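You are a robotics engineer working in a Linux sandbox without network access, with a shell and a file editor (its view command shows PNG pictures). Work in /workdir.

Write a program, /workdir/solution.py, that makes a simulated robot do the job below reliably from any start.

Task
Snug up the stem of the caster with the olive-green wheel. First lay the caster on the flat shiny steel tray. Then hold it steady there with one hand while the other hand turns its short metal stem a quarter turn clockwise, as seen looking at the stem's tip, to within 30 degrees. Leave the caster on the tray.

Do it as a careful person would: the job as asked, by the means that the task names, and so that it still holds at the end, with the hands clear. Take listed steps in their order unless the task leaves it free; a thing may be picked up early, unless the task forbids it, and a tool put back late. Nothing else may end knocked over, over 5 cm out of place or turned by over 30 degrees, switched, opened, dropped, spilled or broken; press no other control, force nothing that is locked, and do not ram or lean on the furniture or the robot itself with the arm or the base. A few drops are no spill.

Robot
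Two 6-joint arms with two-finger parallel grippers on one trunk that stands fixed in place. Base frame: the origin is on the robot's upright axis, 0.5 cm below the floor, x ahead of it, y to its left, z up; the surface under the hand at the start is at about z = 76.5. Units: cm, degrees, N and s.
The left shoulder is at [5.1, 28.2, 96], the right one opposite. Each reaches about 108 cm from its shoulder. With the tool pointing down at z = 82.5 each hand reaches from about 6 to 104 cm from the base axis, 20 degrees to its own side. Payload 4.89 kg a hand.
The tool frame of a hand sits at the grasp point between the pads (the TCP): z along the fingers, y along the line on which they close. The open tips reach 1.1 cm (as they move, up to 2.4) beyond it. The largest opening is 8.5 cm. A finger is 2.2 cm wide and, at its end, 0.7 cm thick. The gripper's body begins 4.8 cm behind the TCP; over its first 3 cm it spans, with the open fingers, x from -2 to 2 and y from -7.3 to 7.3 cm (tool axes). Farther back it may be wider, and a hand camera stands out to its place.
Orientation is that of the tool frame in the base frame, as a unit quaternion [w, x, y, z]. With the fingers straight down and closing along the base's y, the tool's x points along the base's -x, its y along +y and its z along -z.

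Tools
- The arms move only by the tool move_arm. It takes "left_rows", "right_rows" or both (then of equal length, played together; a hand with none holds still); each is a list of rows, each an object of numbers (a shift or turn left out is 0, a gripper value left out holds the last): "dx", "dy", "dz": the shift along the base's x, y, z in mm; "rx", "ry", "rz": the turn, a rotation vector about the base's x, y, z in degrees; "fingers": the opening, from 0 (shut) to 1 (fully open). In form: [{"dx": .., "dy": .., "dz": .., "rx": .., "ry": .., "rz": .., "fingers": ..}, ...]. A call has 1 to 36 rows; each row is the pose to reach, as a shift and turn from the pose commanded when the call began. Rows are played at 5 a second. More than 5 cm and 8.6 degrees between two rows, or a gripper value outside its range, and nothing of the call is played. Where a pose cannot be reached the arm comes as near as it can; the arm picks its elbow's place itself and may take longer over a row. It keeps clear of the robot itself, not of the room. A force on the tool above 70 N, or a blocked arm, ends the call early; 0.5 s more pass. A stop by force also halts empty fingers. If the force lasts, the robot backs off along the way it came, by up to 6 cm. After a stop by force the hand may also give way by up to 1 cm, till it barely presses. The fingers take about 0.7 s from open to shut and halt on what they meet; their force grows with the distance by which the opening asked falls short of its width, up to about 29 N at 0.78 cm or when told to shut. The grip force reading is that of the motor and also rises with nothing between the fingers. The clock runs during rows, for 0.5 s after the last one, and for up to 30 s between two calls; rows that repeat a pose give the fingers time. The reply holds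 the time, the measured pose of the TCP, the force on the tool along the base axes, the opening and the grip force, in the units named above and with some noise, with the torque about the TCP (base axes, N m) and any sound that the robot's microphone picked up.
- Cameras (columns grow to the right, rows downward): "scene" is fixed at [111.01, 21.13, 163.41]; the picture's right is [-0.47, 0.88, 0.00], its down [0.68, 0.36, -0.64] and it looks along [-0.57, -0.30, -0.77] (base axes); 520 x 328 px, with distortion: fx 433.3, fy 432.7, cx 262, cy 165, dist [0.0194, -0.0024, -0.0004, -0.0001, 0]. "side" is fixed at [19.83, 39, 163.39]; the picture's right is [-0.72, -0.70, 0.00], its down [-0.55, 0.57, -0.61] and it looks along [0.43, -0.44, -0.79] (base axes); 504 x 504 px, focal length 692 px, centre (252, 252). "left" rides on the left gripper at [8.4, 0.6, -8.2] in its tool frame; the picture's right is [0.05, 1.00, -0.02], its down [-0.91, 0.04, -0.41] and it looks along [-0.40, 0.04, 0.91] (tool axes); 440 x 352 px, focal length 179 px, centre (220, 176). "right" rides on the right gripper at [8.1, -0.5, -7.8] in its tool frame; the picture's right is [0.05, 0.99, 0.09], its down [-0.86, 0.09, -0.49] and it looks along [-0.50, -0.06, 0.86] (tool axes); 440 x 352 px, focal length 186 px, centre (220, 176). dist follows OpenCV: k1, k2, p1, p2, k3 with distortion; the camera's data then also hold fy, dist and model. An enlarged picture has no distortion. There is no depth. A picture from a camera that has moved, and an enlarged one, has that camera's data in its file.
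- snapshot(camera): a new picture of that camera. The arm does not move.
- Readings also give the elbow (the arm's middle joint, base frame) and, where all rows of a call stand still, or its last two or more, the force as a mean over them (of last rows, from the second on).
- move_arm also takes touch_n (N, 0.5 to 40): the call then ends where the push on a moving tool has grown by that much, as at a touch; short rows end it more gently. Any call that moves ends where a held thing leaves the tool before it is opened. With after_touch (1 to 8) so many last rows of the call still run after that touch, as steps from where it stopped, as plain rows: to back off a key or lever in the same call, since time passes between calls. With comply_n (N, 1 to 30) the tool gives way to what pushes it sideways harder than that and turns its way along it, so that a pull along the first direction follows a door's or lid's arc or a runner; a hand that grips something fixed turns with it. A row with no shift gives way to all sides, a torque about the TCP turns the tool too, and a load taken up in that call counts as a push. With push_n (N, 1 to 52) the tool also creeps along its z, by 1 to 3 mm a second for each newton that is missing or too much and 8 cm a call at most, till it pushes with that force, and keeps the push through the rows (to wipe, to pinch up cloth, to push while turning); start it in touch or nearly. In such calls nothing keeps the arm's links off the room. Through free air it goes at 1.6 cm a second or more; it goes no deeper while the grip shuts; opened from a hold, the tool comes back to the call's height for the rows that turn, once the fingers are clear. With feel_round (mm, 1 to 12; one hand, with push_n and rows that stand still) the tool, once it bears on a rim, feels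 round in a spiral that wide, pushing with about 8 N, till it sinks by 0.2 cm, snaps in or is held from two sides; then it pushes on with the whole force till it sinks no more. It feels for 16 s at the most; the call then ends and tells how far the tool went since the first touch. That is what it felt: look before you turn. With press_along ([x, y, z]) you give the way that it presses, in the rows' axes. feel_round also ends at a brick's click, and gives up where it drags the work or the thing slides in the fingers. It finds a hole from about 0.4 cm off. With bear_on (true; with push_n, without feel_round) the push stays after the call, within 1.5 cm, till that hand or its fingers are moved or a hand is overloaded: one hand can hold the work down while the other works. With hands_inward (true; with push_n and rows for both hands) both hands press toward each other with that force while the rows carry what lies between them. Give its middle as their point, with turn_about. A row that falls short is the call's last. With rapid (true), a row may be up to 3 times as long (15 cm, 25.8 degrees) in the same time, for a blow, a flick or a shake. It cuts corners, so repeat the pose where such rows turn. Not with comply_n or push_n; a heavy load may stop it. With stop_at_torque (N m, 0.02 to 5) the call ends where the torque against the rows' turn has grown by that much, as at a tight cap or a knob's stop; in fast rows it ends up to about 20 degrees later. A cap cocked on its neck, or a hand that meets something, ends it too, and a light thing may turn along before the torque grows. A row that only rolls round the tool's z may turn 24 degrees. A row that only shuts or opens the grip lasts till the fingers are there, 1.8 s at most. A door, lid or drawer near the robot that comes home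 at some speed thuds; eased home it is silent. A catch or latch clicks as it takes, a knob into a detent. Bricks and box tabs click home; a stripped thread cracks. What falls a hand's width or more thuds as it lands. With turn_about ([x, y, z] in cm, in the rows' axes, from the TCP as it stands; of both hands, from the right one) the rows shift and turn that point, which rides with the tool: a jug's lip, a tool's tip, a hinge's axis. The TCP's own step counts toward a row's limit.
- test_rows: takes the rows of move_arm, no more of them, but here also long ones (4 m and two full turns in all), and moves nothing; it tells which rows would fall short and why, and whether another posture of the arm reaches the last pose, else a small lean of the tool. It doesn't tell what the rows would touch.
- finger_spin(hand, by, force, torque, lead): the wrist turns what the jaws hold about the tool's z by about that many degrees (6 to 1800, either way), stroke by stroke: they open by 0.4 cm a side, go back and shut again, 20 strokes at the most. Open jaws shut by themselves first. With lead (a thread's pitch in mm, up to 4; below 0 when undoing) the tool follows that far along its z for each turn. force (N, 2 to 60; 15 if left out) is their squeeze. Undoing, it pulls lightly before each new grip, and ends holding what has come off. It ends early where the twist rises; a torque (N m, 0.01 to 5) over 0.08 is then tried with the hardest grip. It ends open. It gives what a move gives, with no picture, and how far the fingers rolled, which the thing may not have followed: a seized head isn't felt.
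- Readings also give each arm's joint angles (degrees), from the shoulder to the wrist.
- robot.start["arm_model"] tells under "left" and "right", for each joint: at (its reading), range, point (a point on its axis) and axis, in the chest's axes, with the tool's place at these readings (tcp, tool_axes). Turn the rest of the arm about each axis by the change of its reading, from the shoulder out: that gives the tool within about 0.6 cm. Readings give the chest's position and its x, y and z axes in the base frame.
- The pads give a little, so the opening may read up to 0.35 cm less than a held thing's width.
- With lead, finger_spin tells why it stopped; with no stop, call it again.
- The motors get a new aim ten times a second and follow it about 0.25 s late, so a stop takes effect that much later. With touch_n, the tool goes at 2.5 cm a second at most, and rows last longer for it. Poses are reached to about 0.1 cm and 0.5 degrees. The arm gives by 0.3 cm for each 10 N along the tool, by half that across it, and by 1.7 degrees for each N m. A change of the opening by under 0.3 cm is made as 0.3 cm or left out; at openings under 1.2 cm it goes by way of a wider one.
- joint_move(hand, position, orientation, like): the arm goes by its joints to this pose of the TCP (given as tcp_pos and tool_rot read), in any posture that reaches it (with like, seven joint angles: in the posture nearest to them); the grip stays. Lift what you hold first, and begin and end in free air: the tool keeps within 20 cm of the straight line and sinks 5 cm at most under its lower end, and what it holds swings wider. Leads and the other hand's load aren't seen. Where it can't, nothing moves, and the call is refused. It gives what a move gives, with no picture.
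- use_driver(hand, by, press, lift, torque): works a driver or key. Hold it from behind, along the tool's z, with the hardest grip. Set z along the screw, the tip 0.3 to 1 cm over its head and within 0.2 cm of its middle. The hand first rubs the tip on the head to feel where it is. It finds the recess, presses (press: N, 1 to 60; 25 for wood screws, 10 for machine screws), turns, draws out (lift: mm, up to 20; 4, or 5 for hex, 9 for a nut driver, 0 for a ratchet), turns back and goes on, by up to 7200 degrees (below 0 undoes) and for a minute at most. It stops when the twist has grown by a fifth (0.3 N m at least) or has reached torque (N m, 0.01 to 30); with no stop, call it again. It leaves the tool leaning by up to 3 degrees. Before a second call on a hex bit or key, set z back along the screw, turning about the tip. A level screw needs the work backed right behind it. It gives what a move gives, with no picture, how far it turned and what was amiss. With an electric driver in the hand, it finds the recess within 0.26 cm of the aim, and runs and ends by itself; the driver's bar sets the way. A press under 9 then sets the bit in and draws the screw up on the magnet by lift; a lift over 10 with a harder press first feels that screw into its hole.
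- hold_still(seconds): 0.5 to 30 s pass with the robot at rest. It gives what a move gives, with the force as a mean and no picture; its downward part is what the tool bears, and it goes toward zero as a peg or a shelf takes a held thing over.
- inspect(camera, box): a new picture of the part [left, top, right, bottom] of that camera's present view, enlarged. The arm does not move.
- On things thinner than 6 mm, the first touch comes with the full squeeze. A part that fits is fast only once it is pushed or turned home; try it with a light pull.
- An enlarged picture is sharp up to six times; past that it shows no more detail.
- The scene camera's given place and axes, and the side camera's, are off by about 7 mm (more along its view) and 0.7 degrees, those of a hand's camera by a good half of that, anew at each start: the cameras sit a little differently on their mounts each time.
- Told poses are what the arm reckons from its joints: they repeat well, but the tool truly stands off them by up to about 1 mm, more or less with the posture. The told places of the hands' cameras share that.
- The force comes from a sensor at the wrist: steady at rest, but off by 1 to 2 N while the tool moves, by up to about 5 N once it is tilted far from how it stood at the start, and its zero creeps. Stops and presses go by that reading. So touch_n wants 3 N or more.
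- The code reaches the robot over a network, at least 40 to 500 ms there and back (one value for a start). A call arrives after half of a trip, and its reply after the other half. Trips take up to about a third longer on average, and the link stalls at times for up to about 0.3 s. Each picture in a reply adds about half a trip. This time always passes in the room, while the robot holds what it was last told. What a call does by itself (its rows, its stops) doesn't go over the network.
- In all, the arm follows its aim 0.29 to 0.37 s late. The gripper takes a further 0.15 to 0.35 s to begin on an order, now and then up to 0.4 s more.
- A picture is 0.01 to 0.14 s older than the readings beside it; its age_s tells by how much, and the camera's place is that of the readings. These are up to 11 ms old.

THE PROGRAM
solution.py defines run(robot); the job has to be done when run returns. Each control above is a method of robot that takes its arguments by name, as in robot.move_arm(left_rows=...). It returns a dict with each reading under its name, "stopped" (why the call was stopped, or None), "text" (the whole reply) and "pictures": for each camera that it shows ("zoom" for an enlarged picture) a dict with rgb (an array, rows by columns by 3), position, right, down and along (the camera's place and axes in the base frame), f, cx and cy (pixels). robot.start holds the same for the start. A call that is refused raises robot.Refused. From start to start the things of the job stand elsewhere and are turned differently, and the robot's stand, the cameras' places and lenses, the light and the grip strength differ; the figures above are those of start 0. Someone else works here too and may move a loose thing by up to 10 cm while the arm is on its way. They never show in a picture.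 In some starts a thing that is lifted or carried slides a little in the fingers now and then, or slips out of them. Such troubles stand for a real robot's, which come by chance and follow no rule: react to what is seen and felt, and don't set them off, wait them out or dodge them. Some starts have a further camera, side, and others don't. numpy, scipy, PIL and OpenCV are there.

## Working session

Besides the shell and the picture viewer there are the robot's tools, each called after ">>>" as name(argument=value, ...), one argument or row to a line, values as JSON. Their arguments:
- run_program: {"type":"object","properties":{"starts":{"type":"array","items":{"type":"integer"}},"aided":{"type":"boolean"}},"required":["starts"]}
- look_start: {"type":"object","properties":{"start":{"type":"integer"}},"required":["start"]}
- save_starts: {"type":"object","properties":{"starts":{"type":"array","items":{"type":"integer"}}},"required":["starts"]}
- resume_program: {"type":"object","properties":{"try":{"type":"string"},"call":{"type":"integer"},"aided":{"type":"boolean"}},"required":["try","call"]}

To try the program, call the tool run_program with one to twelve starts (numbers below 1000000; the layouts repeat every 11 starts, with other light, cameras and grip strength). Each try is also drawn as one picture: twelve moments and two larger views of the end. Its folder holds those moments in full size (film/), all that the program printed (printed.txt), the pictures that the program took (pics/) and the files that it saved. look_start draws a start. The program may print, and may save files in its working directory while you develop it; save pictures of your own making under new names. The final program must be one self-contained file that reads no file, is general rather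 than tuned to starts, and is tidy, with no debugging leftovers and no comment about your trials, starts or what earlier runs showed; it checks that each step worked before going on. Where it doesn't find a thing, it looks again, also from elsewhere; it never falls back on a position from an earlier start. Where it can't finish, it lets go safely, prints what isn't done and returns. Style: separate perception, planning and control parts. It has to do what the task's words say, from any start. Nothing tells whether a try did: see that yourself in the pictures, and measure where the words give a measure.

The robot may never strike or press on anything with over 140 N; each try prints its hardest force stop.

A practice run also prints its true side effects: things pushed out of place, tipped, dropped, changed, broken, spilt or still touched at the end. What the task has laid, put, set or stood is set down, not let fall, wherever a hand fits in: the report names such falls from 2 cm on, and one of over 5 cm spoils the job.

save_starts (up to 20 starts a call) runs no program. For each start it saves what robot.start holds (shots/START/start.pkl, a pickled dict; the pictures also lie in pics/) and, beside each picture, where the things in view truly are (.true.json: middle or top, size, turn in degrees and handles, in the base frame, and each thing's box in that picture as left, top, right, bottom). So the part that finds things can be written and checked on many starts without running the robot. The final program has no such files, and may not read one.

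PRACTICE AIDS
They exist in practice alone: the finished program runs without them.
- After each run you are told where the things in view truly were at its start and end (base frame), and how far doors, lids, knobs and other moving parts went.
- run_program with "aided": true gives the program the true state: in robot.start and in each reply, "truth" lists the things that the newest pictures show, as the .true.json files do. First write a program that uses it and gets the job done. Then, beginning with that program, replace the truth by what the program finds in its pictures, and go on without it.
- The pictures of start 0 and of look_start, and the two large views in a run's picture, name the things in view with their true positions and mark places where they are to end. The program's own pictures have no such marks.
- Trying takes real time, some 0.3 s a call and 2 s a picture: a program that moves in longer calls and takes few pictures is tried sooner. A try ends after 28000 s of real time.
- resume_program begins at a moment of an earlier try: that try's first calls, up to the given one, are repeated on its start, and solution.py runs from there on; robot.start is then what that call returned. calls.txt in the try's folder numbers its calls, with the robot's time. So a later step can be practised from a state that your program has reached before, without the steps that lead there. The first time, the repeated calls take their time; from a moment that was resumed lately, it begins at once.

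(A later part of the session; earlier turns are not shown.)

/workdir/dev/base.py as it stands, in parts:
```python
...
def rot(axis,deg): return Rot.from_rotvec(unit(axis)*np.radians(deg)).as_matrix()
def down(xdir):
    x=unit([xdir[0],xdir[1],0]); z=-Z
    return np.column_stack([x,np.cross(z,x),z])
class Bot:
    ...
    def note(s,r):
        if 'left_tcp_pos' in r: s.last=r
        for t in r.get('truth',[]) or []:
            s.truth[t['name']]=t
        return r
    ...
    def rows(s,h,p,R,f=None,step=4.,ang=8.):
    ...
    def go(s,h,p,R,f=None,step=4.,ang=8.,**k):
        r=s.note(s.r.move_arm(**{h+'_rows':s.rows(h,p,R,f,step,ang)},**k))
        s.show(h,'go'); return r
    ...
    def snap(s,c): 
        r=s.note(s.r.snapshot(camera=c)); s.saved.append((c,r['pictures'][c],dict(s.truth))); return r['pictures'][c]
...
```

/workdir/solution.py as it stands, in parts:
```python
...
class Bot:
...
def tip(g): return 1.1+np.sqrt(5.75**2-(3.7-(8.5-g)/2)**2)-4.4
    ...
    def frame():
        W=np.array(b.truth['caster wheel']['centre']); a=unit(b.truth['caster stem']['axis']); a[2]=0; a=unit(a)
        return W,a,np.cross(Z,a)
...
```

View /workdir/tmp/m2.png

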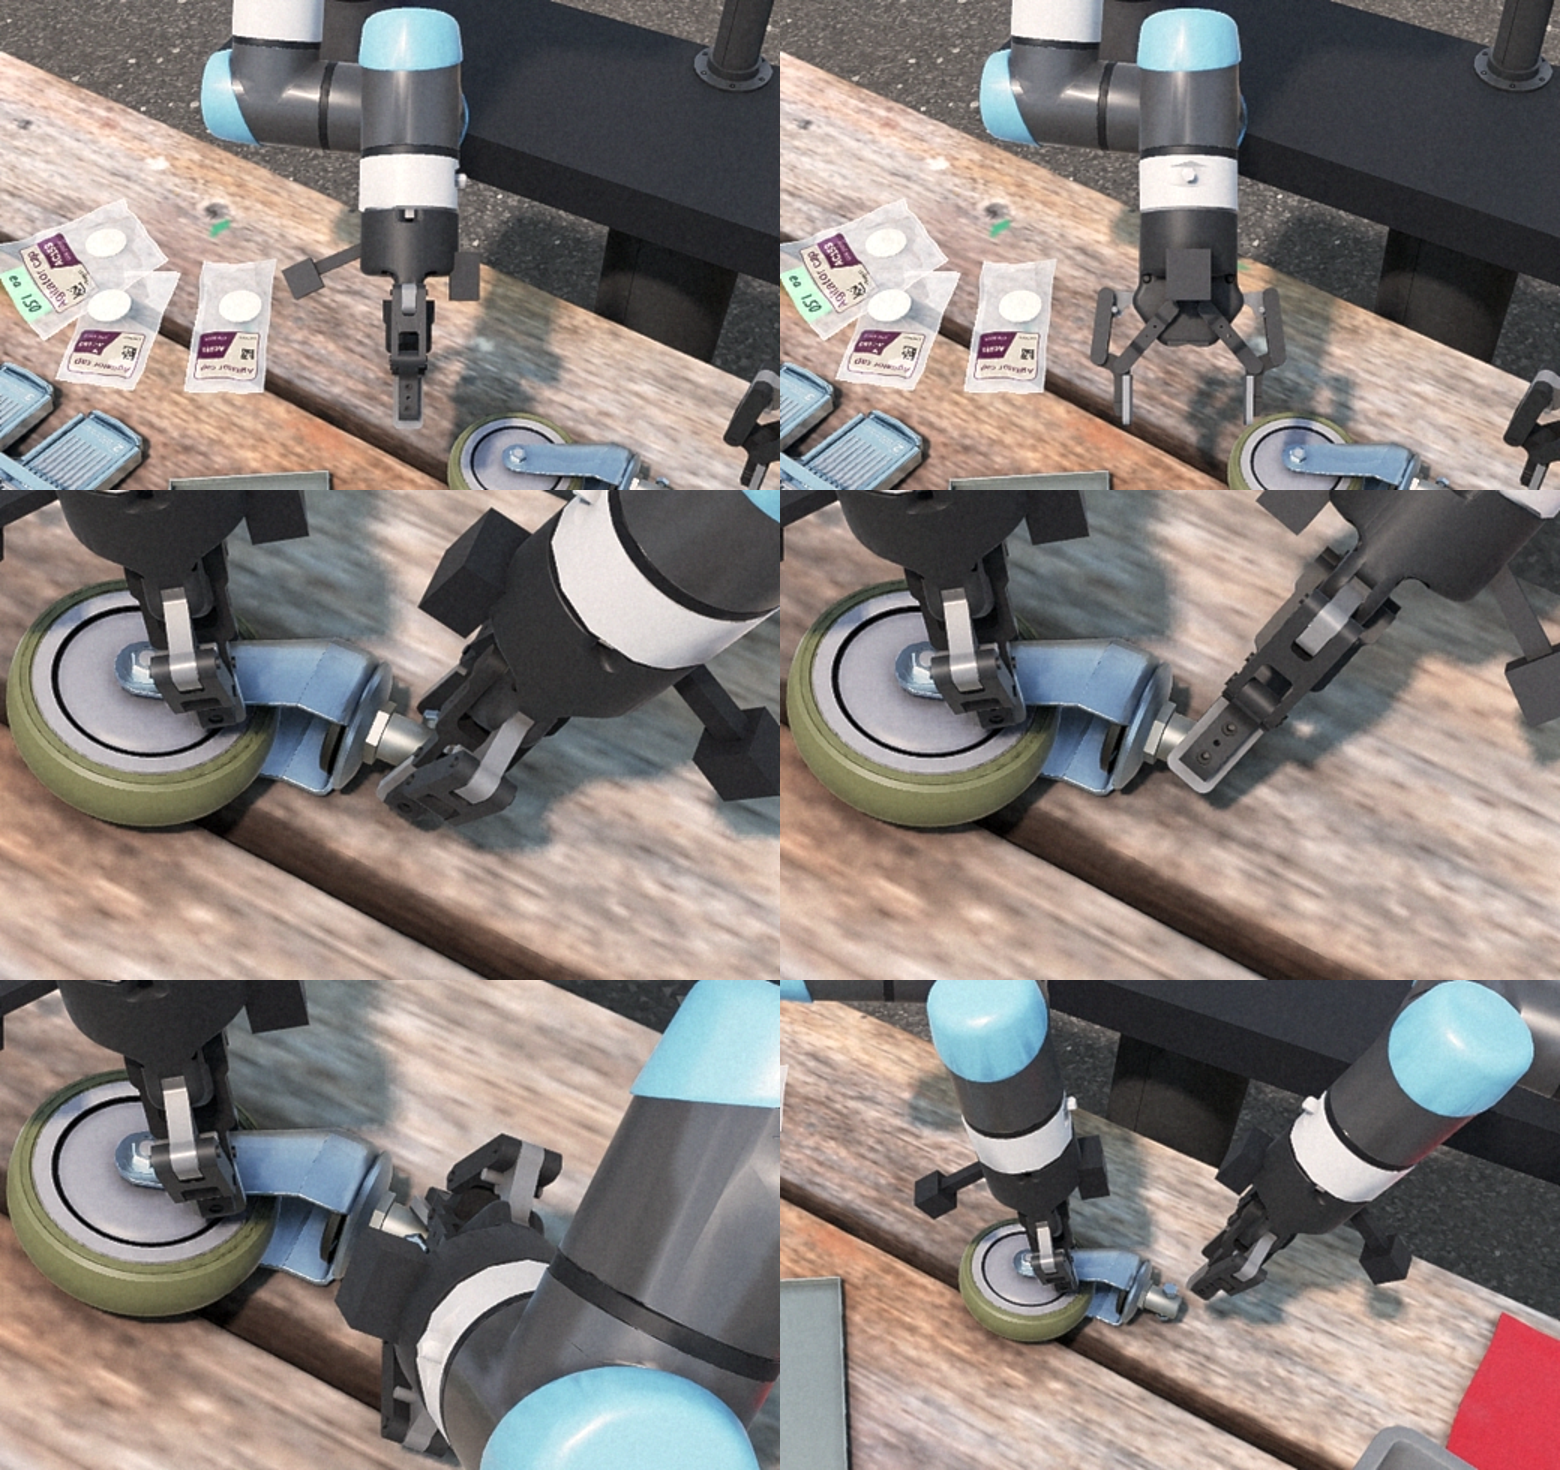

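View /workdir/tmp/m.png

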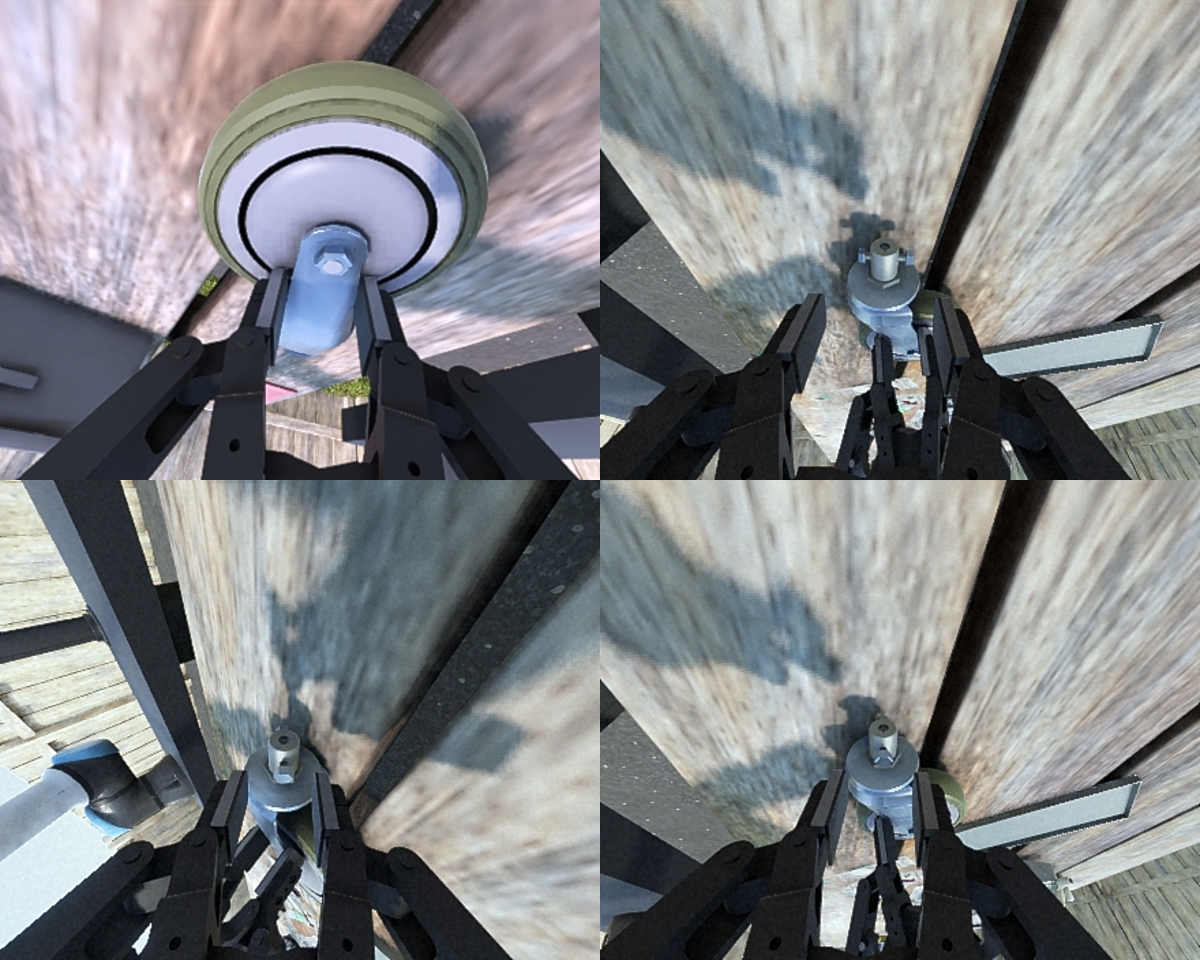

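```bash
cd /workdir; mkdir -p src; cat > src/0_geometry.py <<'E'
"""Lay the olive-wheeled caster on the steel tray, hold it there with one hand
and turn its stem a quarter turn clockwise with the other.

Lengths are in cm, angles in degrees, forces in N.  Poses are 4 x 4 matrices in
the robot's base frame.  The parts: geometry, perception, planning, control.
"""
import itertools
from collections import namedtuple

import cv2
import numpy as np
from numpy.linalg import inv, norm
from scipy import ndimage
from scipy.spatial.transform import Rotation

# =============================================================================
# Geometry: poses, and the shapes of the caster, the tray and the arms
# =============================================================================

HANDS = ("left", "right")
AXES = dict(zip("xyz", np.eye(3)))
UP = AXES["z"]
NOMINAL_TABLE = 76.5

# The caster's frame: origin in the wheel's middle, x toward the stem's tip, z up.
# A caster that lies on its other side has a pose with y mirrored.
AXLE_HEIGHT = 3.0
WHEEL_RADIUS, WHEEL_FACE = 5.75, 1.5
LEG_HEADING, LEG_WIDTH = 27.0, 3.45
CROWN_RADIUS, CROWN_WIDTH = 3.0, 5.53
STEM_Y, STEM_RADIUS, STEM_TIP = 3.15, 1.05, 12.8
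BOLT_X, BOLT_LENGTH = 11.6, 4.2
CASTER_MIDDLE = np.array([3.5, 1.2, 0.0])

# The tray's frame: origin in the middle of its underside, x along its length.
TRAY_HALF = np.array([14.0, 7.0])
TRAY_WALL, TRAY_FLOOR, TRAY_RIM = 0.2, 0.2, 1.1

MIRROR = np.diag([1.0, -1.0, 1.0, 1.0])


def unit(vectors):
    return vectors / np.maximum(norm(vectors, axis=-1, keepdims=True), 1e-9)


def rigid(turn=(0, 0, 0), move=(0, 0, 0)):
    """The pose with this rotation vector and this position."""
    pose = np.eye(4)
    pose[:3, :3] = Rotation.from_rotvec(np.radians(turn)).as_matrix()
    pose[:3, 3] = move
    return pose


def shift(x=0.0, y=0.0, z=0.0):
    return rigid(move=(x, y, z))


def spin(axis, angle):
    return rigid(turn=AXES[axis] * angle)


def place(pose, points):
    """Points of the pose's own frame, in the frame that the pose is given in."""
    return np.asarray(points, float) @ pose[:3, :3].T + pose[:3, 3]


def unmirrored(pose):
    return pose @ MIRROR if np.linalg.det(pose) < 0 else pose


def heading_of(pose):
    return np.degrees(np.arctan2(pose[1, 0], pose[0, 0]))


def tilt_of(pose):
    return np.degrees(np.arccos(np.clip(pose[2, 2], -1, 1)))


def turn_between(start, end):
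    """The rotation vector, in base axes, that takes one pose's axes to another's."""
    return np.degrees(Rotation.from_matrix(end[:3, :3] @ start[:3, :3].T).as_rotvec())


def apart(one, other, points):
    """How far these points of a thing move, at most, between two of its poses."""
    return norm(place(one, points) - place(other, points), axis=-1).max()


def wrap(angle, period=360.0):
    return (angle + period / 2) % period - period / 2


def line(start, end, count):
    return np.linspace(np.array(start, float), np.array(end, float), count)


def circle(centre, radius, axis, count, first=0.0, last=360.0):
    """Points on a circle about a coordinate axis, and their tangents."""
    k = "xyz".index(axis)
    one, two = np.eye(3)[(k + 1) % 3], np.eye(3)[(k + 2) % 3]
    angles = np.radians(np.linspace(first, last, count, endpoint=False))[:, None]
    radial = np.cos(angles) * one + np.sin(angles) * two
    return np.array(centre) + radius * radial, np.cross(AXES[axis], radial)


def room_in_tray(tray, points):
    """How far inside the tray's wall the outermost of the points lies."""
    return (TRAY_HALF - TRAY_WALL - np.abs(place(inv(tray), points)[:, :2])).min()


FINGERS_DOWN = spin("y", 180)
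FORK_OUTLINE = np.vstack([circle((0, 0, 0), 1.4, "z", 8)[0],
                          [(6.3, 6.2, 0), (9.0, 6.2, 0), (9.0, 0.1, 0)]])
CASTER_OUTLINE = np.vstack([circle((0, 0, 0), WHEEL_RADIUS, "z", 24)[0], FORK_OUTLINE,
                            [(12.2, 1.0, 0), (12.2, 5.3, 0), (STEM_TIP, 2.1, 0), (STEM_TIP, 4.2, 0)]])
TRAY_CORNERS = np.array([(1, 1, 0), (-1, 1, 0), (-1, -1, 0), (1, -1, 0)]) * np.r_[TRAY_HALF, 0]

Posture = namedtuple("Posture", "balls roll slack")


class Arm:
    """An arm's kinematics, elbow up, and its body as balls (x, y, z, radius)."""

    HAND_BALLS = np.array(
        [(0, 0, z, 4.1) for z in (-12, -16, -20, -23, -26)]
        + [(0, y, -7.2, 2.6) for y in (-4.6, -1.5, 1.5, 4.6)]
        + [(0, y, -3.4, 1.9) for y in (-3.9, 3.9)]
        + [(-3.8, 0, -9.7, 2.4), (5.5, 0, -10.3, 1.5), (8.4, 0, -9.2, 2.4)])

    def __init__(self, model, chest):
        points, axes = np.array(model["point"]), np.array(model["axis"])
        self.base = points[0] + chest
        self.aside = (points - points[0]) @ axes[1]
        planar = points - self.aside[:, None] * axes[1]
        self.upper, self.fore = norm(planar[3] - planar[1]), norm(planar[4] - planar[3])
        self.wrist_link = abs((points[6] - points[5]) @ axes[5])
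        self.hand_length = abs((np.array(model["tcp"]) - points[5]) @ axes[6])
        self.roll_limit = min(np.abs(model["range"][6]))

    def _wrist(self, position, along):
        """The wrist's centre, the normal of the arm's plane and the way of the wrist's link."""
        wrist = position - self.hand_length * along
        x, y, _ = wrist - self.base
        heading = np.arctan2(y, x) - np.arcsin(np.clip(self.aside[5] / np.hypot(x, y), -1, 1))
        side = np.array([-np.sin(heading), np.cos(heading), 0.0])
        return wrist, side, unit(np.cross(along, side))

    def roll(self, pose):
        """The last joint's angle at this pose of the tool."""
        link = self._wrist(pose[:3, 3], pose[:3, 2])[2]
        return np.degrees(np.arctan2(link @ pose[:3, 1], -link @ pose[:3, 0]))

    def pose(self, position, along, roll):
        """The tool's pose with its z along this way and the last joint at this angle."""
        link = self._wrist(position, along)[2]
        pose = shift(*position)
        pose[:3, :3] = np.column_stack([-link, np.cross(link, along), along])
        return pose @ spin("z", roll)

    def posture(self, pose):
        """The arm's body at this pose, and its slack: below 0 it is out of reach."""
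        wrist, side, link = self._wrist(pose[:3, 3], pose[:3, 2])
        knuckle = wrist - self.wrist_link * link
        span = knuckle - self.aside[5] * side - self.base
        reach, way = norm(span), unit(span)
        foot = min((self.upper ** 2 - self.fore ** 2 + reach ** 2) / (2 * reach), self.upper)
        elbow = self.base + foot * way + np.sqrt(self.upper ** 2 - foot ** 2) * np.cross(way, side)
        inner, outer = self.aside[1] * side, self.aside[3] * side
        fore_end = self.base + span + outer
        limbs = [(wrist - 4 * link, knuckle - 1.5 * link, 3, 4.3),
                 (knuckle, fore_end + 2 * unit(fore_end - knuckle), 5, 4.3),
                 (fore_end, elbow + outer, 10, 4.3),
                 (elbow + outer, elbow + inner, 3, 6.5),
                 (elbow + inner, self.base + inner, 7, 6.2)]
        balls = [np.c_[place(pose, self.HAND_BALLS[:, :3]), self.HAND_BALLS[:, 3]]]
        balls += [line([*start, radius], [*end, radius], count) for start, end, count, radius in limbs]
        roll = self.roll(pose)
        bend = np.degrees(np.arccos(min(abs(pose[:3, 2] @ side), 1.0)))
        slack = min(self.upper + self.fore - 0.7 - reach, reach - 18,
                    (self.roll_limit - 3 - abs(roll)) / 3, (bend - 20) / 3)
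        return Posture(np.vstack(balls), roll, slack)
E
cat > src/2_planning.py <<'E'


# =============================================================================
# Planning: grips, paths, and where on the tray both hands have room to work
# =============================================================================

QUARTER_TURN = 90.0
STROKE_PLAY = 10.0      # a grip still takes when the bolt is this far off square to the pads
HOVER = 7.0             # how far back along the fingers a hand waits before it goes in
CARRY_LIFT = 2.8

# Which hand does what, how far each leans away from the other, and between
# which angles about the stem the turning hand swings.
Stance = namedtuple("Stance", "holder hold_lean turner turn_lean swing margin cost")
Stroke = namedtuple("Stroke", "start end width opening back")


def other_hand(side):
    return HANDS[1 - HANDS.index(side)]


def carry_grip(caster):
    """From above, across the fork's crown, with the hand's camera over the wheel."""
    return unmirrored(caster @ shift(7.15, 3.42, 0.3) @ FINGERS_DOWN)


def hold_grip(caster, lean):
    """Across the fork's upper leg, with the fingertips on the wheel's face."""
    tips = spin("z", LEG_HEADING) @ shift(3.0, 0, WHEEL_FACE + 1.1 * abs(np.sin(np.radians(lean))))
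    return unmirrored(caster @ tips @ spin("y", -lean) @ FINGERS_DOWN @ shift(z=-2.0))


def stem_grip(caster, lean, swing, back):
    """Across the stem at its bolt, swung clockwise about it as seen facing its tip."""
    stem = unmirrored(caster @ shift(BOLT_X, STEM_Y))
    return stem @ spin("x", -swing) @ spin("y", lean) @ spin("x", 180) @ shift(z=-back)


def next_stroke(bolt, remaining, swing):
    """The grip and swing that turn the stem on from this bolt angle (clockwise from level).

    The stem lies too low for a hand to come at it end on, so the hand swings over it
    with the pads either on the bolt's ends or on the stem's shank beside the bolt.
    """
    def stroke(quarter):
        square = bolt - 90 * quarter
        start = np.clip(square, *swing)
        end = np.clip(start + remaining, *swing) if abs(start - square) <= STROKE_PLAY + 4 else start
        if quarter % 2:
            return Stroke(start, end, width=2 * STEM_RADIUS, opening=3.3, back=1.6)
        return Stroke(start, end, width=BOLT_LENGTH, opening=5.2, back=1.7)

    nearest = round(bolt / 90)
    return max(map(stroke, (nearest, nearest - 1, nearest + 1)), key=lambda s: round(abs(s.end - s.start)))


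def parked(side, table):
    """High up at the hand's own side, out of the other's way."""
    return shift(42, 45 if side == "left" else -45, table + 36) @ FINGERS_DOWN


def glide(arm, start, end, count=40):
    """Poses on a straight way, rolled the way round that the last joint allows."""
    rolls = np.linspace(arm.roll(start), arm.roll(end), count)
    return [arm.pose(position, along, roll) for position, along, roll in zip(
        line(start[:3, 3], end[:3, 3], count), unit(line(start[:3, 2], end[:3, 2], count)), rolls)]


def gap_between(balls, others):
    distances = norm(balls[:, None, :3] - others[None, :, :3], axis=-1)
    return (distances - balls[:, None, 3] - others[None, :, 3]).min()


def worry(*margins):
    """A cost that grows steeply as any margin runs out."""
    return sum(np.exp(-max(margin, -20.0)) for margin in margins)


class Planner:
    """Chooses poses and paths that keep the arms off each other and off what stands about."""

    CORNER, CELLS = np.array([0.0, -90.0]), (130, 180, 45)

    def __init__(self, arms, table, clutter):
        self.arms, self.table = arms, table
        solid = np.zeros(self.CELLS, bool)
        solid[0, 0, 0] = True
        solid[self._cells(clutter)] = True
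        solid = np.logical_or.accumulate(solid[:, :, ::-1], axis=2)[:, :, ::-1]
        self.free = ndimage.distance_transform_edt(~solid)

    def _cells(self, points):
        cells = np.rint(points - np.r_[self.CORNER, self.table]).astype(int)
        return tuple(np.clip(cells, 0, np.array(self.CELLS) - 1).T)

    def clearance(self, balls):
        return (self.free[self._cells(balls[:, :3])] - balls[:, 3]).min()

    def sweep(self, side, poses):
        """All that an arm takes up at these poses, and its least margin there."""
        postures = [self.arms[side].posture(pose) for pose in poses]
        balls = np.vstack([posture.balls for posture in postures])
        limbs = balls[balls[:, 3] > 4]
        return balls, min(min(posture.slack for posture in postures), self.clearance(balls) - 1.0,
                          (limbs[:, 2] - limbs[:, 3]).min() - self.table - 2.0)

    def stance(self, caster):
        """The best way for the two hands to work on a caster that lies so."""
        stances = []
        for holder in HANDS:
            turner = other_hand(holder)
            holds = []
            for lean in (0, 10, 20, 30):
                grip = hold_grip(caster, lean)
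                rise = self.sweep(holder, [shift(z=HOVER) @ grip])[1]
                balls, margin = self.sweep(holder, [grip])
                holds.append((lean, balls, min(margin, rise)))
            for lean, top in itertools.product((10, 20, 30, 40), (30, 38)):
                swing = (top + STROKE_PLAY - 90, top)
                poses = [stem_grip(caster, lean, angle, 1.6) for angle in np.linspace(*swing, 5)]
                poses += [stem_grip(caster, lean, angle, HOVER) for angle in (swing[0], 0, swing[1])]
                balls, margin = self.sweep(turner, poses)
                for hold_lean, hold_balls, hold_margin in holds:
                    margins = (margin, hold_margin, gap_between(balls, hold_balls) - 1.5)
                    habit = 0.002 * (abs(hold_lean - 10) + abs(lean - 20) + abs(top - 38))
                    stances.append(Stance(holder, hold_lean, turner, lean, swing,
                                          min(margins), worry(*margins) + habit))
        return min(stances, key=lambda stance: stance.cost)

    @staticmethod
    def seat_margins(caster, tray):
        """Room to the tray's wall: for the fork and the fingers at the stem, and for the whole caster."""
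        fingers = [(BOLT_X + x, STEM_Y + y, 0) for x in (-1.2, 1.5) for y in (-2.6, 2.6)]
        return (room_in_tray(tray, place(caster, np.vstack([FORK_OUTLINE, fingers]))),
                room_in_tray(tray, place(caster, CASTER_OUTLINE)))

    def seat(self, carrier, caster, tray):
        """The pose on the tray to lay the caster in, or None."""
        flip = MIRROR if np.linalg.det(caster) < 0 else np.eye(4)
        options = []
        for heading in range(0, 360, 8):
            turned = spin("z", heading) @ flip
            outline = place(turned, CASTER_OUTLINE)[:, :2]
            low, high = outline.min(axis=0), outline.max(axis=0)
            play = TRAY_HALF[0] - (high[0] - low[0]) / 2 - 1.6
            for along in (0, -play, play):
                x, y = (along, 0) - (low + high) / 2
                seat = tray @ shift(x, y, TRAY_FLOOR + AXLE_HEIGHT) @ turned
                needed, whole = self.seat_margins(seat, tray)
                grip = carry_grip(seat)
                reach = self.sweep(carrier, [grip, shift(z=HOVER) @ grip])[1]
                if needed > 0.6 and reach > 0:
                    twist = abs(self.arms[carrier].roll(grip) - self.arms[carrier].roll(carry_grip(caster)))
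                    cost = worry(reach, 3 * needed) + 0.4 * max(1.0 - whole, 0) + 0.0005 * twist + 0.01 * abs(along)
                    options.append((cost, seat))
        best_cost, best = np.inf, None
        for cost, seat in sorted(options, key=lambda option: option[0]):
            if cost >= best_cost:
                break
            stance = self.stance(seat)
            if stance.margin > 0 and cost + stance.cost < best_cost:
                best_cost, best = cost + stance.cost, seat
        return best

    def carry_path(self, side, caster, seat):
        """The caster's poses on the lowest clear way from where it hangs to above its seat."""
        arm = self.arms[side]
        grips = glide(arm, carry_grip(caster), carry_grip(seat))
        turn = sum(turn_between(one, two)[2] for one, two in zip(grips, grips[1:]))
        start, end = place(caster, CASTER_MIDDLE), place(seat, CASTER_MIDDLE)
        shares = np.linspace(0, 1, 41)
        underside = CASTER_OUTLINE - AXLE_HEIGHT * UP

        def way(lift, window):
            return [shift(*(start + share * (end - start))[:2], end[2] + lift)
                    @ spin("z", np.interp(share, window, (-turn, 0))) @ shift(*-end) @ seat for share in shares]

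        def room(path):
            points = np.vstack([place(pose, underside) for pose in path])
            return min(self.clearance(np.c_[points, np.zeros(len(points))]), 4.0)

        for lift in np.arange(CARRY_LIFT, 25, 1.5):
            path = max((way(lift, window) for window in ((0, 1), (0, 0.5), (0.25, 0.75), (0.5, 1))), key=room)
            if room(path) >= min(1.0, room(path[:1]), room(path[-1:])):
                break
        return path
E
cat > tmp/plan_test.py <<'E'
import json,glob,pickle,time,sys
exec(open('src/0_geometry.py').read()+open('src/2_planning.py').read())
def truth(s):
    T={}
    for k in (s+11,s):
      for f in glob.glob(f'shots/{k}/pics/*.true.json'):
        for t in json.load(open(f))['things']: T[t['name']]=t
    return T
for s in range(11):
    T=truth(s); d=pickle.load(open(f'shots/{s}/start.pkl','rb'))
    arms={h:Arm(d['arm_model'][h],np.array(d['chest position'])) for h in HANDS}
    W=T['caster wheel']['centre']; table=W[2]-3
    C=shift(*W)@spin('z',T['swivel caster']['yaw']+90)
    t=T.get('steel tray') or T['steel tray inside']; c=t.get('centre') or t['top']
    tray=shift(c[0],c[1],table)@spin('z',t['yaw']+90)
    pts=[]
    for n,t in T.items():
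        if 'size' in t and 'centre' in t and 'caster' not in n and 'tray' not in n:
            g=np.array([(x,y,0) for x in np.linspace(-.5,.5,50) for y in np.linspace(-.5,.5,50)])*t['size']
            pts.append(place(shift(*t['centre'][:2],table+t['size'][2]+(1.5 if 'slide' in n else 0))@spin('z',t['yaw']),g))
    t0=time.time()
    P=Planner(arms,table,np.vstack(pts))
    carrier=min(HANDS,key=lambda h:max(norm((p[:3,3]-arms[h].base)[:2]) for p in (C,tray)))
    seat=P.seat(carrier,C,tray)
    if seat is None: print(s,'none'); continue
    st=P.stance(seat); path=P.carry_path(carrier,C,seat)
    print(s,carrier,'tray',np.round(c[:2]),round(wrap(heading_of(tray),180)),'seat',seat[:2,3].round(1),round(heading_of(seat)),np.round(P.seat_margins(seat,tray),1),st[:5],round(st.margin,1),round(st.cost,2),'lift',round(path[0][2,3]-table-3,1),round(time.time()-t0,1))
E
python3 tmp/plan_test.py
```

```text
0 none
1 left tray [66. 17.] 70 seat [67.  20.3] -130 [2.8 1.1] ('left', 10, 'right', 30, (-42.0, 38)) 3.7 0.05 lift 3.0 1.0
2 right tray [68. -4.] 26 seat [71.4 -2.7] 178 [1.1 1.1] ('left', 10, 'right', 30, (-42.0, 38)) 3.7 0.05 lift 3.0 0.7
3 right tray [77. -8.] 34 seat [77.8 -7.6] -154 [0.9 1.1] ('left', 10, 'right', 30, (-50.0, 30)) 0.3 0.92 lift 3.0 1.0
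4 right tray [ 87. -20.] -41 seat [ 90.2 -22.7] 123 [2.6 1.1] ('right', 0, 'left', 40, (-42.0, 38)) 3.4 0.12 lift 3.0 0.9
5 left tray [73.  2.] -38 seat [76.3 -0.5] 118 [2.  1.1] ('right', 20, 'left', 20, (-42.0, 38)) 3.6 0.06 lift 3.0 0.7
6 right tray [ 81. -17.] -17 seat [ 85.  -17.7] 139 [2.  1.1] ('right', 10, 'left', 20, (-42.0, 38)) 1.7 0.27 lift 3.0 1.5
7 none
8 none
9 right tray [ 44. -19.] 21 seat [ 50.6 -16.4] -179 [2.8 1.1] ('right', 30, 'left', 20, (-42.0, 38)) 0.5 0.7 lift 3.0 1.2
10 right tray [73. -3.] 43 seat [77.5  1.3] -141 [1.1 1.1] ('left', 30, 'right', 10, (-50.0, 30)) 2.4 0.25 lift 3.0 1.2
```

```bash
cd /workdir; cat > tmp/plan_diag.py <<'E'
src=open('tmp/plan_test.py').read()
src=src[:src.index('    seat=P.seat')].replace('for s in range(11)','for s in (0,7,8)')
src+='''
    print(s,carrier,c,wrap(heading_of(tray),180))
    for heading in range(0,360,12):
        turned=spin('z',heading); o=place(turned,CASTER_OUTLINE)[:,:2]; lo,hi=o.min(0),o.max(0)
        x,y=-(lo+hi)/2
        seat=tray@shift(x-3*np.sign(tray[0,0]),y,3.2)@turned
        H=round(heading_of(seat))%360
        if not 80<H<280: continue
        out=[]
        for holder in HANDS:
            best=None
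            for hl in (0,10,20,30):
              hb,hm=P.sweep(holder,[hold_grip(seat,hl)])
              for lean,top in itertools.product((10,20,30,40),(30,38)):
                poses=[stem_grip(seat,lean,a,b) for a in np.linspace(top-80,top,5) for b in (1.6,7)]
                b,m=P.sweep(other_hand(holder),poses)
                ms=(hm,m,gap_between(b,hb)-1.5)
                if best is None or worry(*ms)<best[0]: best=(worry(*ms),np.round(ms,1),hl,lean,top,round(arms[holder].roll(hold_grip(seat,hl))))
            out.append(best[1:])
        print('  ',H,np.round(P.seat_margins(seat,tray),1),'carry',round(P.sweep(carrier,[carry_grip(seat)])[1],1),*out)
'''
exec(src)
E
python3 tmp/plan_diag.py
```

```text
0 right [76.9, -11.7, 77.0] 32.0
   212 [0.8 0.8] carry 4.0 (array([ 2.9, -2.6,  2.4]), 30, 10, 30, 101) (array([ 8.1, -7.3, -2.3]), 20, 40, 30, 139)
   224 [-0.5 -0. ] carry 4.9 (array([ 6.2, -2.6,  2.4]), 30, 10, 30, 87) (array([  9.5, -13.5,  -3.6]), 20, 40, 30, 128)
   236 [-1.7 -1. ] carry 4.9 (array([ 9.4, -1.6,  2.4]), 30, 10, 30, 73) (array([ 11.3, -18.2,  -8.6]), 10, 10, 30, 113)
   248 [-2.7 -1.8] carry 5.9 (array([11.3, -0.4,  2.4]), 30, 10, 30, 59) (array([ 11.3, -19.6,  -8.3]), 30, 10, 30, 110)
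   260 [-3.3 -2.4] carry 6.0 (array([11.3, -1.4,  2.4]), 30, 10, 38, 46) (array([ 11.3, -20.3,  -7.9]), 0, 10, 30, 86)
   272 [-3.7 -2.7] carry 6.0 (array([11.3, -1.7,  2.4]), 30, 10, 38, 32) (array([ 10.4, -20.3,  -7.6]), 0, 10, 30, 74)
   92 [-3.7 -2.7] carry 8.7 (array([ 2.5, -9. , -8.5]), 0, 10, 38, -149) (array([ 4.3, -0.1,  5.6]), 20, 30, 38, -115)
   104 [-3.6 -2.8] carry 7.8 (array([-2.3, -7.5, -8.3]), 10, 20, 38, -163) (array([5.2, 5.9, 5.6]), 20, 30, 38, -127)
   116 [-3.1 -2.6] carry 7.8 (array([-2.2, -2.9, -7.9]), 10, 30, 38, -174) (array([6. , 4.9, 5.6]), 20, 30, 38, -138)
   128 [-2.8 -2.3] carry 7.8 (array([-0.7,  0.9, -5.4]), 0, 40, 30, 174) (array([5.8, 6.4, 4.4]), 30, 20, 38, -152)
   140 [-2.6 -1.8] carry 8.7 (array([ 2.7,  3.8, -2.8]), 0, 40, 38, 162) (array([4.3, 3.9, 3.6]), 20, 20, 38, -159)
   152 [-2.1 -1.1] carry 6.8 (array([2.8, 3.4, 0.1]), 0, 40, 38, 151) (array([1. , 3.2, 3.6]), 20, 20, 38, -169)
   164 [-1.2 -0.3] carry 6.9 (array([2.9, 3.3, 3.8]), 0, 40, 38, 139) (array([-2.2,  2.6,  3.8]), 0, 40, 38, -179)
   176 [-0.1  0.8] carry 2.7 (array([3.2, 3.7, 3.8]), 0, 40, 38, 127) (array([0.8, 2.2, 3.8]), 0, 40, 38, 170)
   188 [0.3 1.1] carry -1.6 (array([2.9, 3.6, 3.8]), 0, 40, 38, 115) (array([4.3, 2.1, 5.1]), 10, 40, 38, 159)
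   200 [0.6 1.1] carry 0.7 (array([ 2.2, -0.4,  4. ]), 0, 40, 30, 103) (array([ 8.2, -0.4,  3. ]), 10, 40, 30, 147)
7 right [80.9, -9.8, 77.2] 4.999999999999972
   185 [0.8 0.8] carry -0.3 (array([1. , 3.1, 2. ]), 0, 30, 30, 120) (array([3.6, 0.5, 3.8]), 0, 40, 38, 161)
   197 [-0.5 -0. ] carry -0.9 (array([1.3, 1.4, 2. ]), 0, 30, 30, 109) (array([ 6.8, -0.4,  1.5]), 10, 40, 30, 151)
   209 [-1.7 -1. ] carry 3.2 (array([1.2, 2.2, 2.4]), 30, 10, 30, 107) (array([ 7.8, -4. , -0.9]), 10, 40, 30, 140)
   221 [-2.7 -1.8] carry 7.2 (array([4.7, 0.8, 2.4]), 30, 10, 30, 94) (array([  4.9, -10.3,  -3.7]), 20, 40, 30, 133)
   233 [-3.3 -2.4] carry 9.4 (array([ 8. , -0.2,  2.4]), 30, 10, 30, 80) (array([  3.7, -16.1,  -5.6]), 30, 40, 30, 126)
   245 [-3.7 -2.7] carry 9.4 (array([ 9.6, -0.2,  2.4]), 30, 10, 30, 66) (array([ 10.5, -19. ,  -9. ]), 10, 10, 30, 106)
   257 [-3.6 -2.8] carry 9.4 (array([ 8.6, -0.2,  2.4]), 30, 10, 30, 53) (array([ 11.2, -24.7,  -7.8]), 0, 10, 38, 91)
   269 [-3.1 -2.6] carry 9.4 (array([ 7.9, -2.4,  2.4]), 30, 10, 30, 40) (array([ 11.2, -22.1,  -7.9]), 0, 10, 30, 79)
   89 [-3.1 -2.6] carry 9.4 (array([  2.6, -12.3,  -8.5]), 0, 10, 38, -144) (array([ 6.1, -3.3,  7.3]), 20, 40, 30, -110)
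   101 [-2.8 -2.3] carry 9.4 (array([ -2.2, -11.2,  -8.5]), 10, 10, 38, -157) (array([ 6.9, -0.4,  4.4]), 30, 20, 38, -127)
   113 [-2.6 -1.8] carry 9.4 (array([-2.6, -8.5, -8.4]), 10, 40, 38, -169) (array([5.8, 5.5, 4.4]), 30, 20, 38, -138)
   125 [-2.1 -1.1] carry 9.4 (array([-2.5, -3.1, -6.8]), 0, 40, 38, -180) (array([6.2, 6.6, 3.6]), 20, 20, 38, -144)
   137 [-1.2 -0.3] carry 9.4 (array([ 1.1,  3.2, -4.5]), 0, 40, 38, 169) (array([4.3, 3.7, 3.6]), 20, 20, 38, -154)
   149 [-0.1  0.8] carry 9.4 (array([ 2. ,  3. , -1.7]), 0, 40, 30, 157) (array([2.5, 4.7, 1.6]), 20, 10, 38, -165)
   161 [0.3 1.1] carry 8.5 (array([1.7, 3.3, 1.5]), 0, 40, 38, 145) (array([-0.8, -0.3,  1.7]), 10, 20, 38, -174)
   173 [0.6 1.1] carry 4.1 (array([1.2, 3.5, 3.8]), 0, 40, 38, 133) (array([-0.6, -0.3,  0. ]), 10, 20, 38, 174)
8 right [88.1, -0.1, 77.2] -84.0
   96 [0.8 0.8] carry -0.2 (array([  1.2, -28.3,  -8.4]), 0, 20, 38, -141) (array([-0.6, -5.3,  3.8]), 0, 40, 38, -103)
   108 [-0.5 -0. ] carry 0.5 (array([  0.9, -29.8,  -8.2]), 0, 30, 30, -153) (array([-0.9, -3. ,  2. ]), 0, 30, 30, -115)
   120 [-1.7 -1. ] carry 1.0 (array([ -4.3, -24.8,  -8.2]), 10, 40, 30, -165) (array([-1.5,  2. , -0.3]), 0, 20, 38, -127)
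   132 [-2.7 -1.8] carry 1.3 (array([ -1.4, -15.9,  -7.7]), 0, 40, 38, -176) (array([-2. ,  2.7,  2. ]), 0, 30, 30, -139)
   144 [-3.3 -2.4] carry 1.6 (array([-0. , -9.2, -5.2]), 0, 40, 38, 172) (array([-2.5,  0.7,  1.8]), 0, 30, 38, -151)
   156 [-3.7 -2.7] carry 2.0 (array([ 0.1, -1.9, -4.9]), 0, 40, 38, 160) (array([-2.7,  2.7, -0.3]), 0, 20, 38, -163)
   168 [-3.6 -2.8] carry 2.5 (array([-0.4,  3.3, -1.7]), 0, 40, 38, 148) (array([-2.6, -2.3, -1.1]), 0, 20, 30, -175)
   180 [-3.1 -2.6] carry 2.9 (array([-0.7,  3.6, -0.2]), 0, 40, 30, 136) (array([-2.4, -3.9, -1.5]), 0, 40, 38, 173)
   192 [-2.8 -2.3] carry -0.4 (array([-0.6,  1.8,  4. ]), 0, 40, 30, 124) (array([-2.4,  0.5, -4.9]), 0, 40, 38, 161)
   204 [-2.6 -1.8] carry -0.8 (array([-0.3,  1.4,  2. ]), 0, 30, 30, 112) (array([-2.5, -0.4, -5.4]), 0, 40, 30, 149)
   216 [-2.1 -1.1] carry 2.0 (array([0.2, 0.7, 2. ]), 0, 30, 30, 100) (array([-2.5, -6.8, -7.5]), 0, 40, 38, 137)
   228 [-1.2 -0.3] carry 1.5 (array([2.3, 0.8, 2.4]), 30, 10, 30, 98) (array([ -5.8, -10. ,  -7.7]), 10, 40, 30, 128)
   240 [-0.1  0.8] carry 0.9 (array([ 5.6, -1.2,  4.4]), 30, 20, 30, 84) (array([ -4.7, -16. ,  -8.1]), 10, 40, 30, 117)
   252 [2.  1.1] carry -0.3 (array([ 8. , -2.4,  6.4]), 30, 30, 30, 70) (array([ -6. , -25. ,  -8.1]), 20, 40, 38, 108)
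   264 [2.  1.1] carry -2.0 (array([ 8. , -5.3,  8.1]), 30, 40, 30, 56) (array([ -3.1, -26.6,  -7.9]), 0, 10, 38, 90)
   276 [0.8 0.8] carry -3.3 (array([  7.3, -11.3,   8.1]), 30, 40, 30, 43) (array([ -3.4, -24. ,  -7.8]), 0, 10, 30, 78)
   84 [0.6 1.1] carry -1.5 (array([ -6.4, -34.1,  -8.3]), 20, 40, 38, -135) (array([  0. , -10.5,   8.1]), 30, 40, 38, -101)
```

```bash
cd /workdir; cat dev/base.py > solution.py; cat >> solution.py <<'E'
def tip(g): return 1.1+np.sqrt(5.75**2-(3.7-(8.5-g)/2)**2)-4.4
def run(robot):
    b=Bot(robot)
    b.show=lambda *a: None
    show=lambda *a: Bot.show(b,*a)
    def frame():
        W=np.array(b.truth['caster wheel']['centre']); a=unit(b.truth['caster stem']['axis']); a[2]=0; a=unit(a)
        return W,a,np.cross(Z,a)
    W,a,v=frame()
    P=lambda u,w,z: W+a*u+v*w+Z*z
    leg=rot(Z,27)@a; n=np.cross(Z,leg)
    lean=20
    R=rot(n,-lean)@down(-leg)
    G=W+leg*3+Z*1.5
    at=lambda h: G+Z*(h+1.1*np.sin(np.radians(lean)))-R[:,2]*tip(5.5)
    b.go('right',at(5),R,f=5.5/8.5); b.snap('right')
    W,a,v=frame(); leg=rot(Z,27)@a; n=np.cross(Z,leg);R=rot(n,-lean)@down(-leg); G=W+leg*3+Z*1.5
    b.go('right',at(5),R)
    b.go('right',at(-1),R,touch_n=3,step=.2)
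    print('touch at',b.pose('right')[0][2]-at(0)[2])
    b.grip('right',0); show('right','held')
    lam=20
    def Rt(t): return rot(a,-t)@rot(v,lam)@down(a)
    B=P(11.6,3.15,0)
    def Pt(t,depth,g):
        radial=rot(a,-t)@Z
        return B-radial*depth-Rt(t)[:,2]*tip(g)
    def arc(t0,t1,d,g,step=4,**k):
        n=int(np.ceil(abs(t1-t0)/step)); rows=[]
        for i in range(1,n+1):
            t=t0+(t1-t0)*i/n
            rows.append(dict(zip(('dx','dy','dz','rx','ry','rz'),map(float,np.r_[(Pt(t,d,g)-Pt(t0,d,g))*10,-a*(t-t0)]))))
        b.note(robot.move_arm(left_rows=rows,**k)); 
    b.go('left',Pt(0,-5,5),Rt(0),f=5.5/8.5); b.snap('left')
    W,a,v=frame(); B=P(11.6,3.15,0)
    for delta in (14,30,38,45,52,60,70,76):
        th=-b.truth['caster stem']['now']
        t=th-delta
        if t>20: continue
        g=max(2*2.17*np.cos(np.radians(delta-14)),2.1); d=2.17*np.sin(np.radians(delta-14))+.4
        if delta>72: d=.8
        d=min(max(d,.6),2.0)
        b.go('left',Pt(t,-3,g),Rt(t),f=(g+1)/8.5)
        b.go('left',Pt(t,d,g),Rt(t),touch_n=5); 
        print('delta',delta,'tilt',round(t),'expect',round(g,2),'before',th,b.last['stopped'])
        b.grip('left',0); show('left','  g')
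        arc(t,t+10,d,g,2.5); show('left','  a')
        b.grip('left',(b.last['left_finger_gap']+.8)/8.5)
        b.go('left',Pt(t+10,-3,g),Rt(t+10))
    b.go('left',Pt(0,-7,g),Rt(0))
    b.grip('right',6/8.5)
    b.go('right',at(6),R)
E
```

```text
(no output)
```

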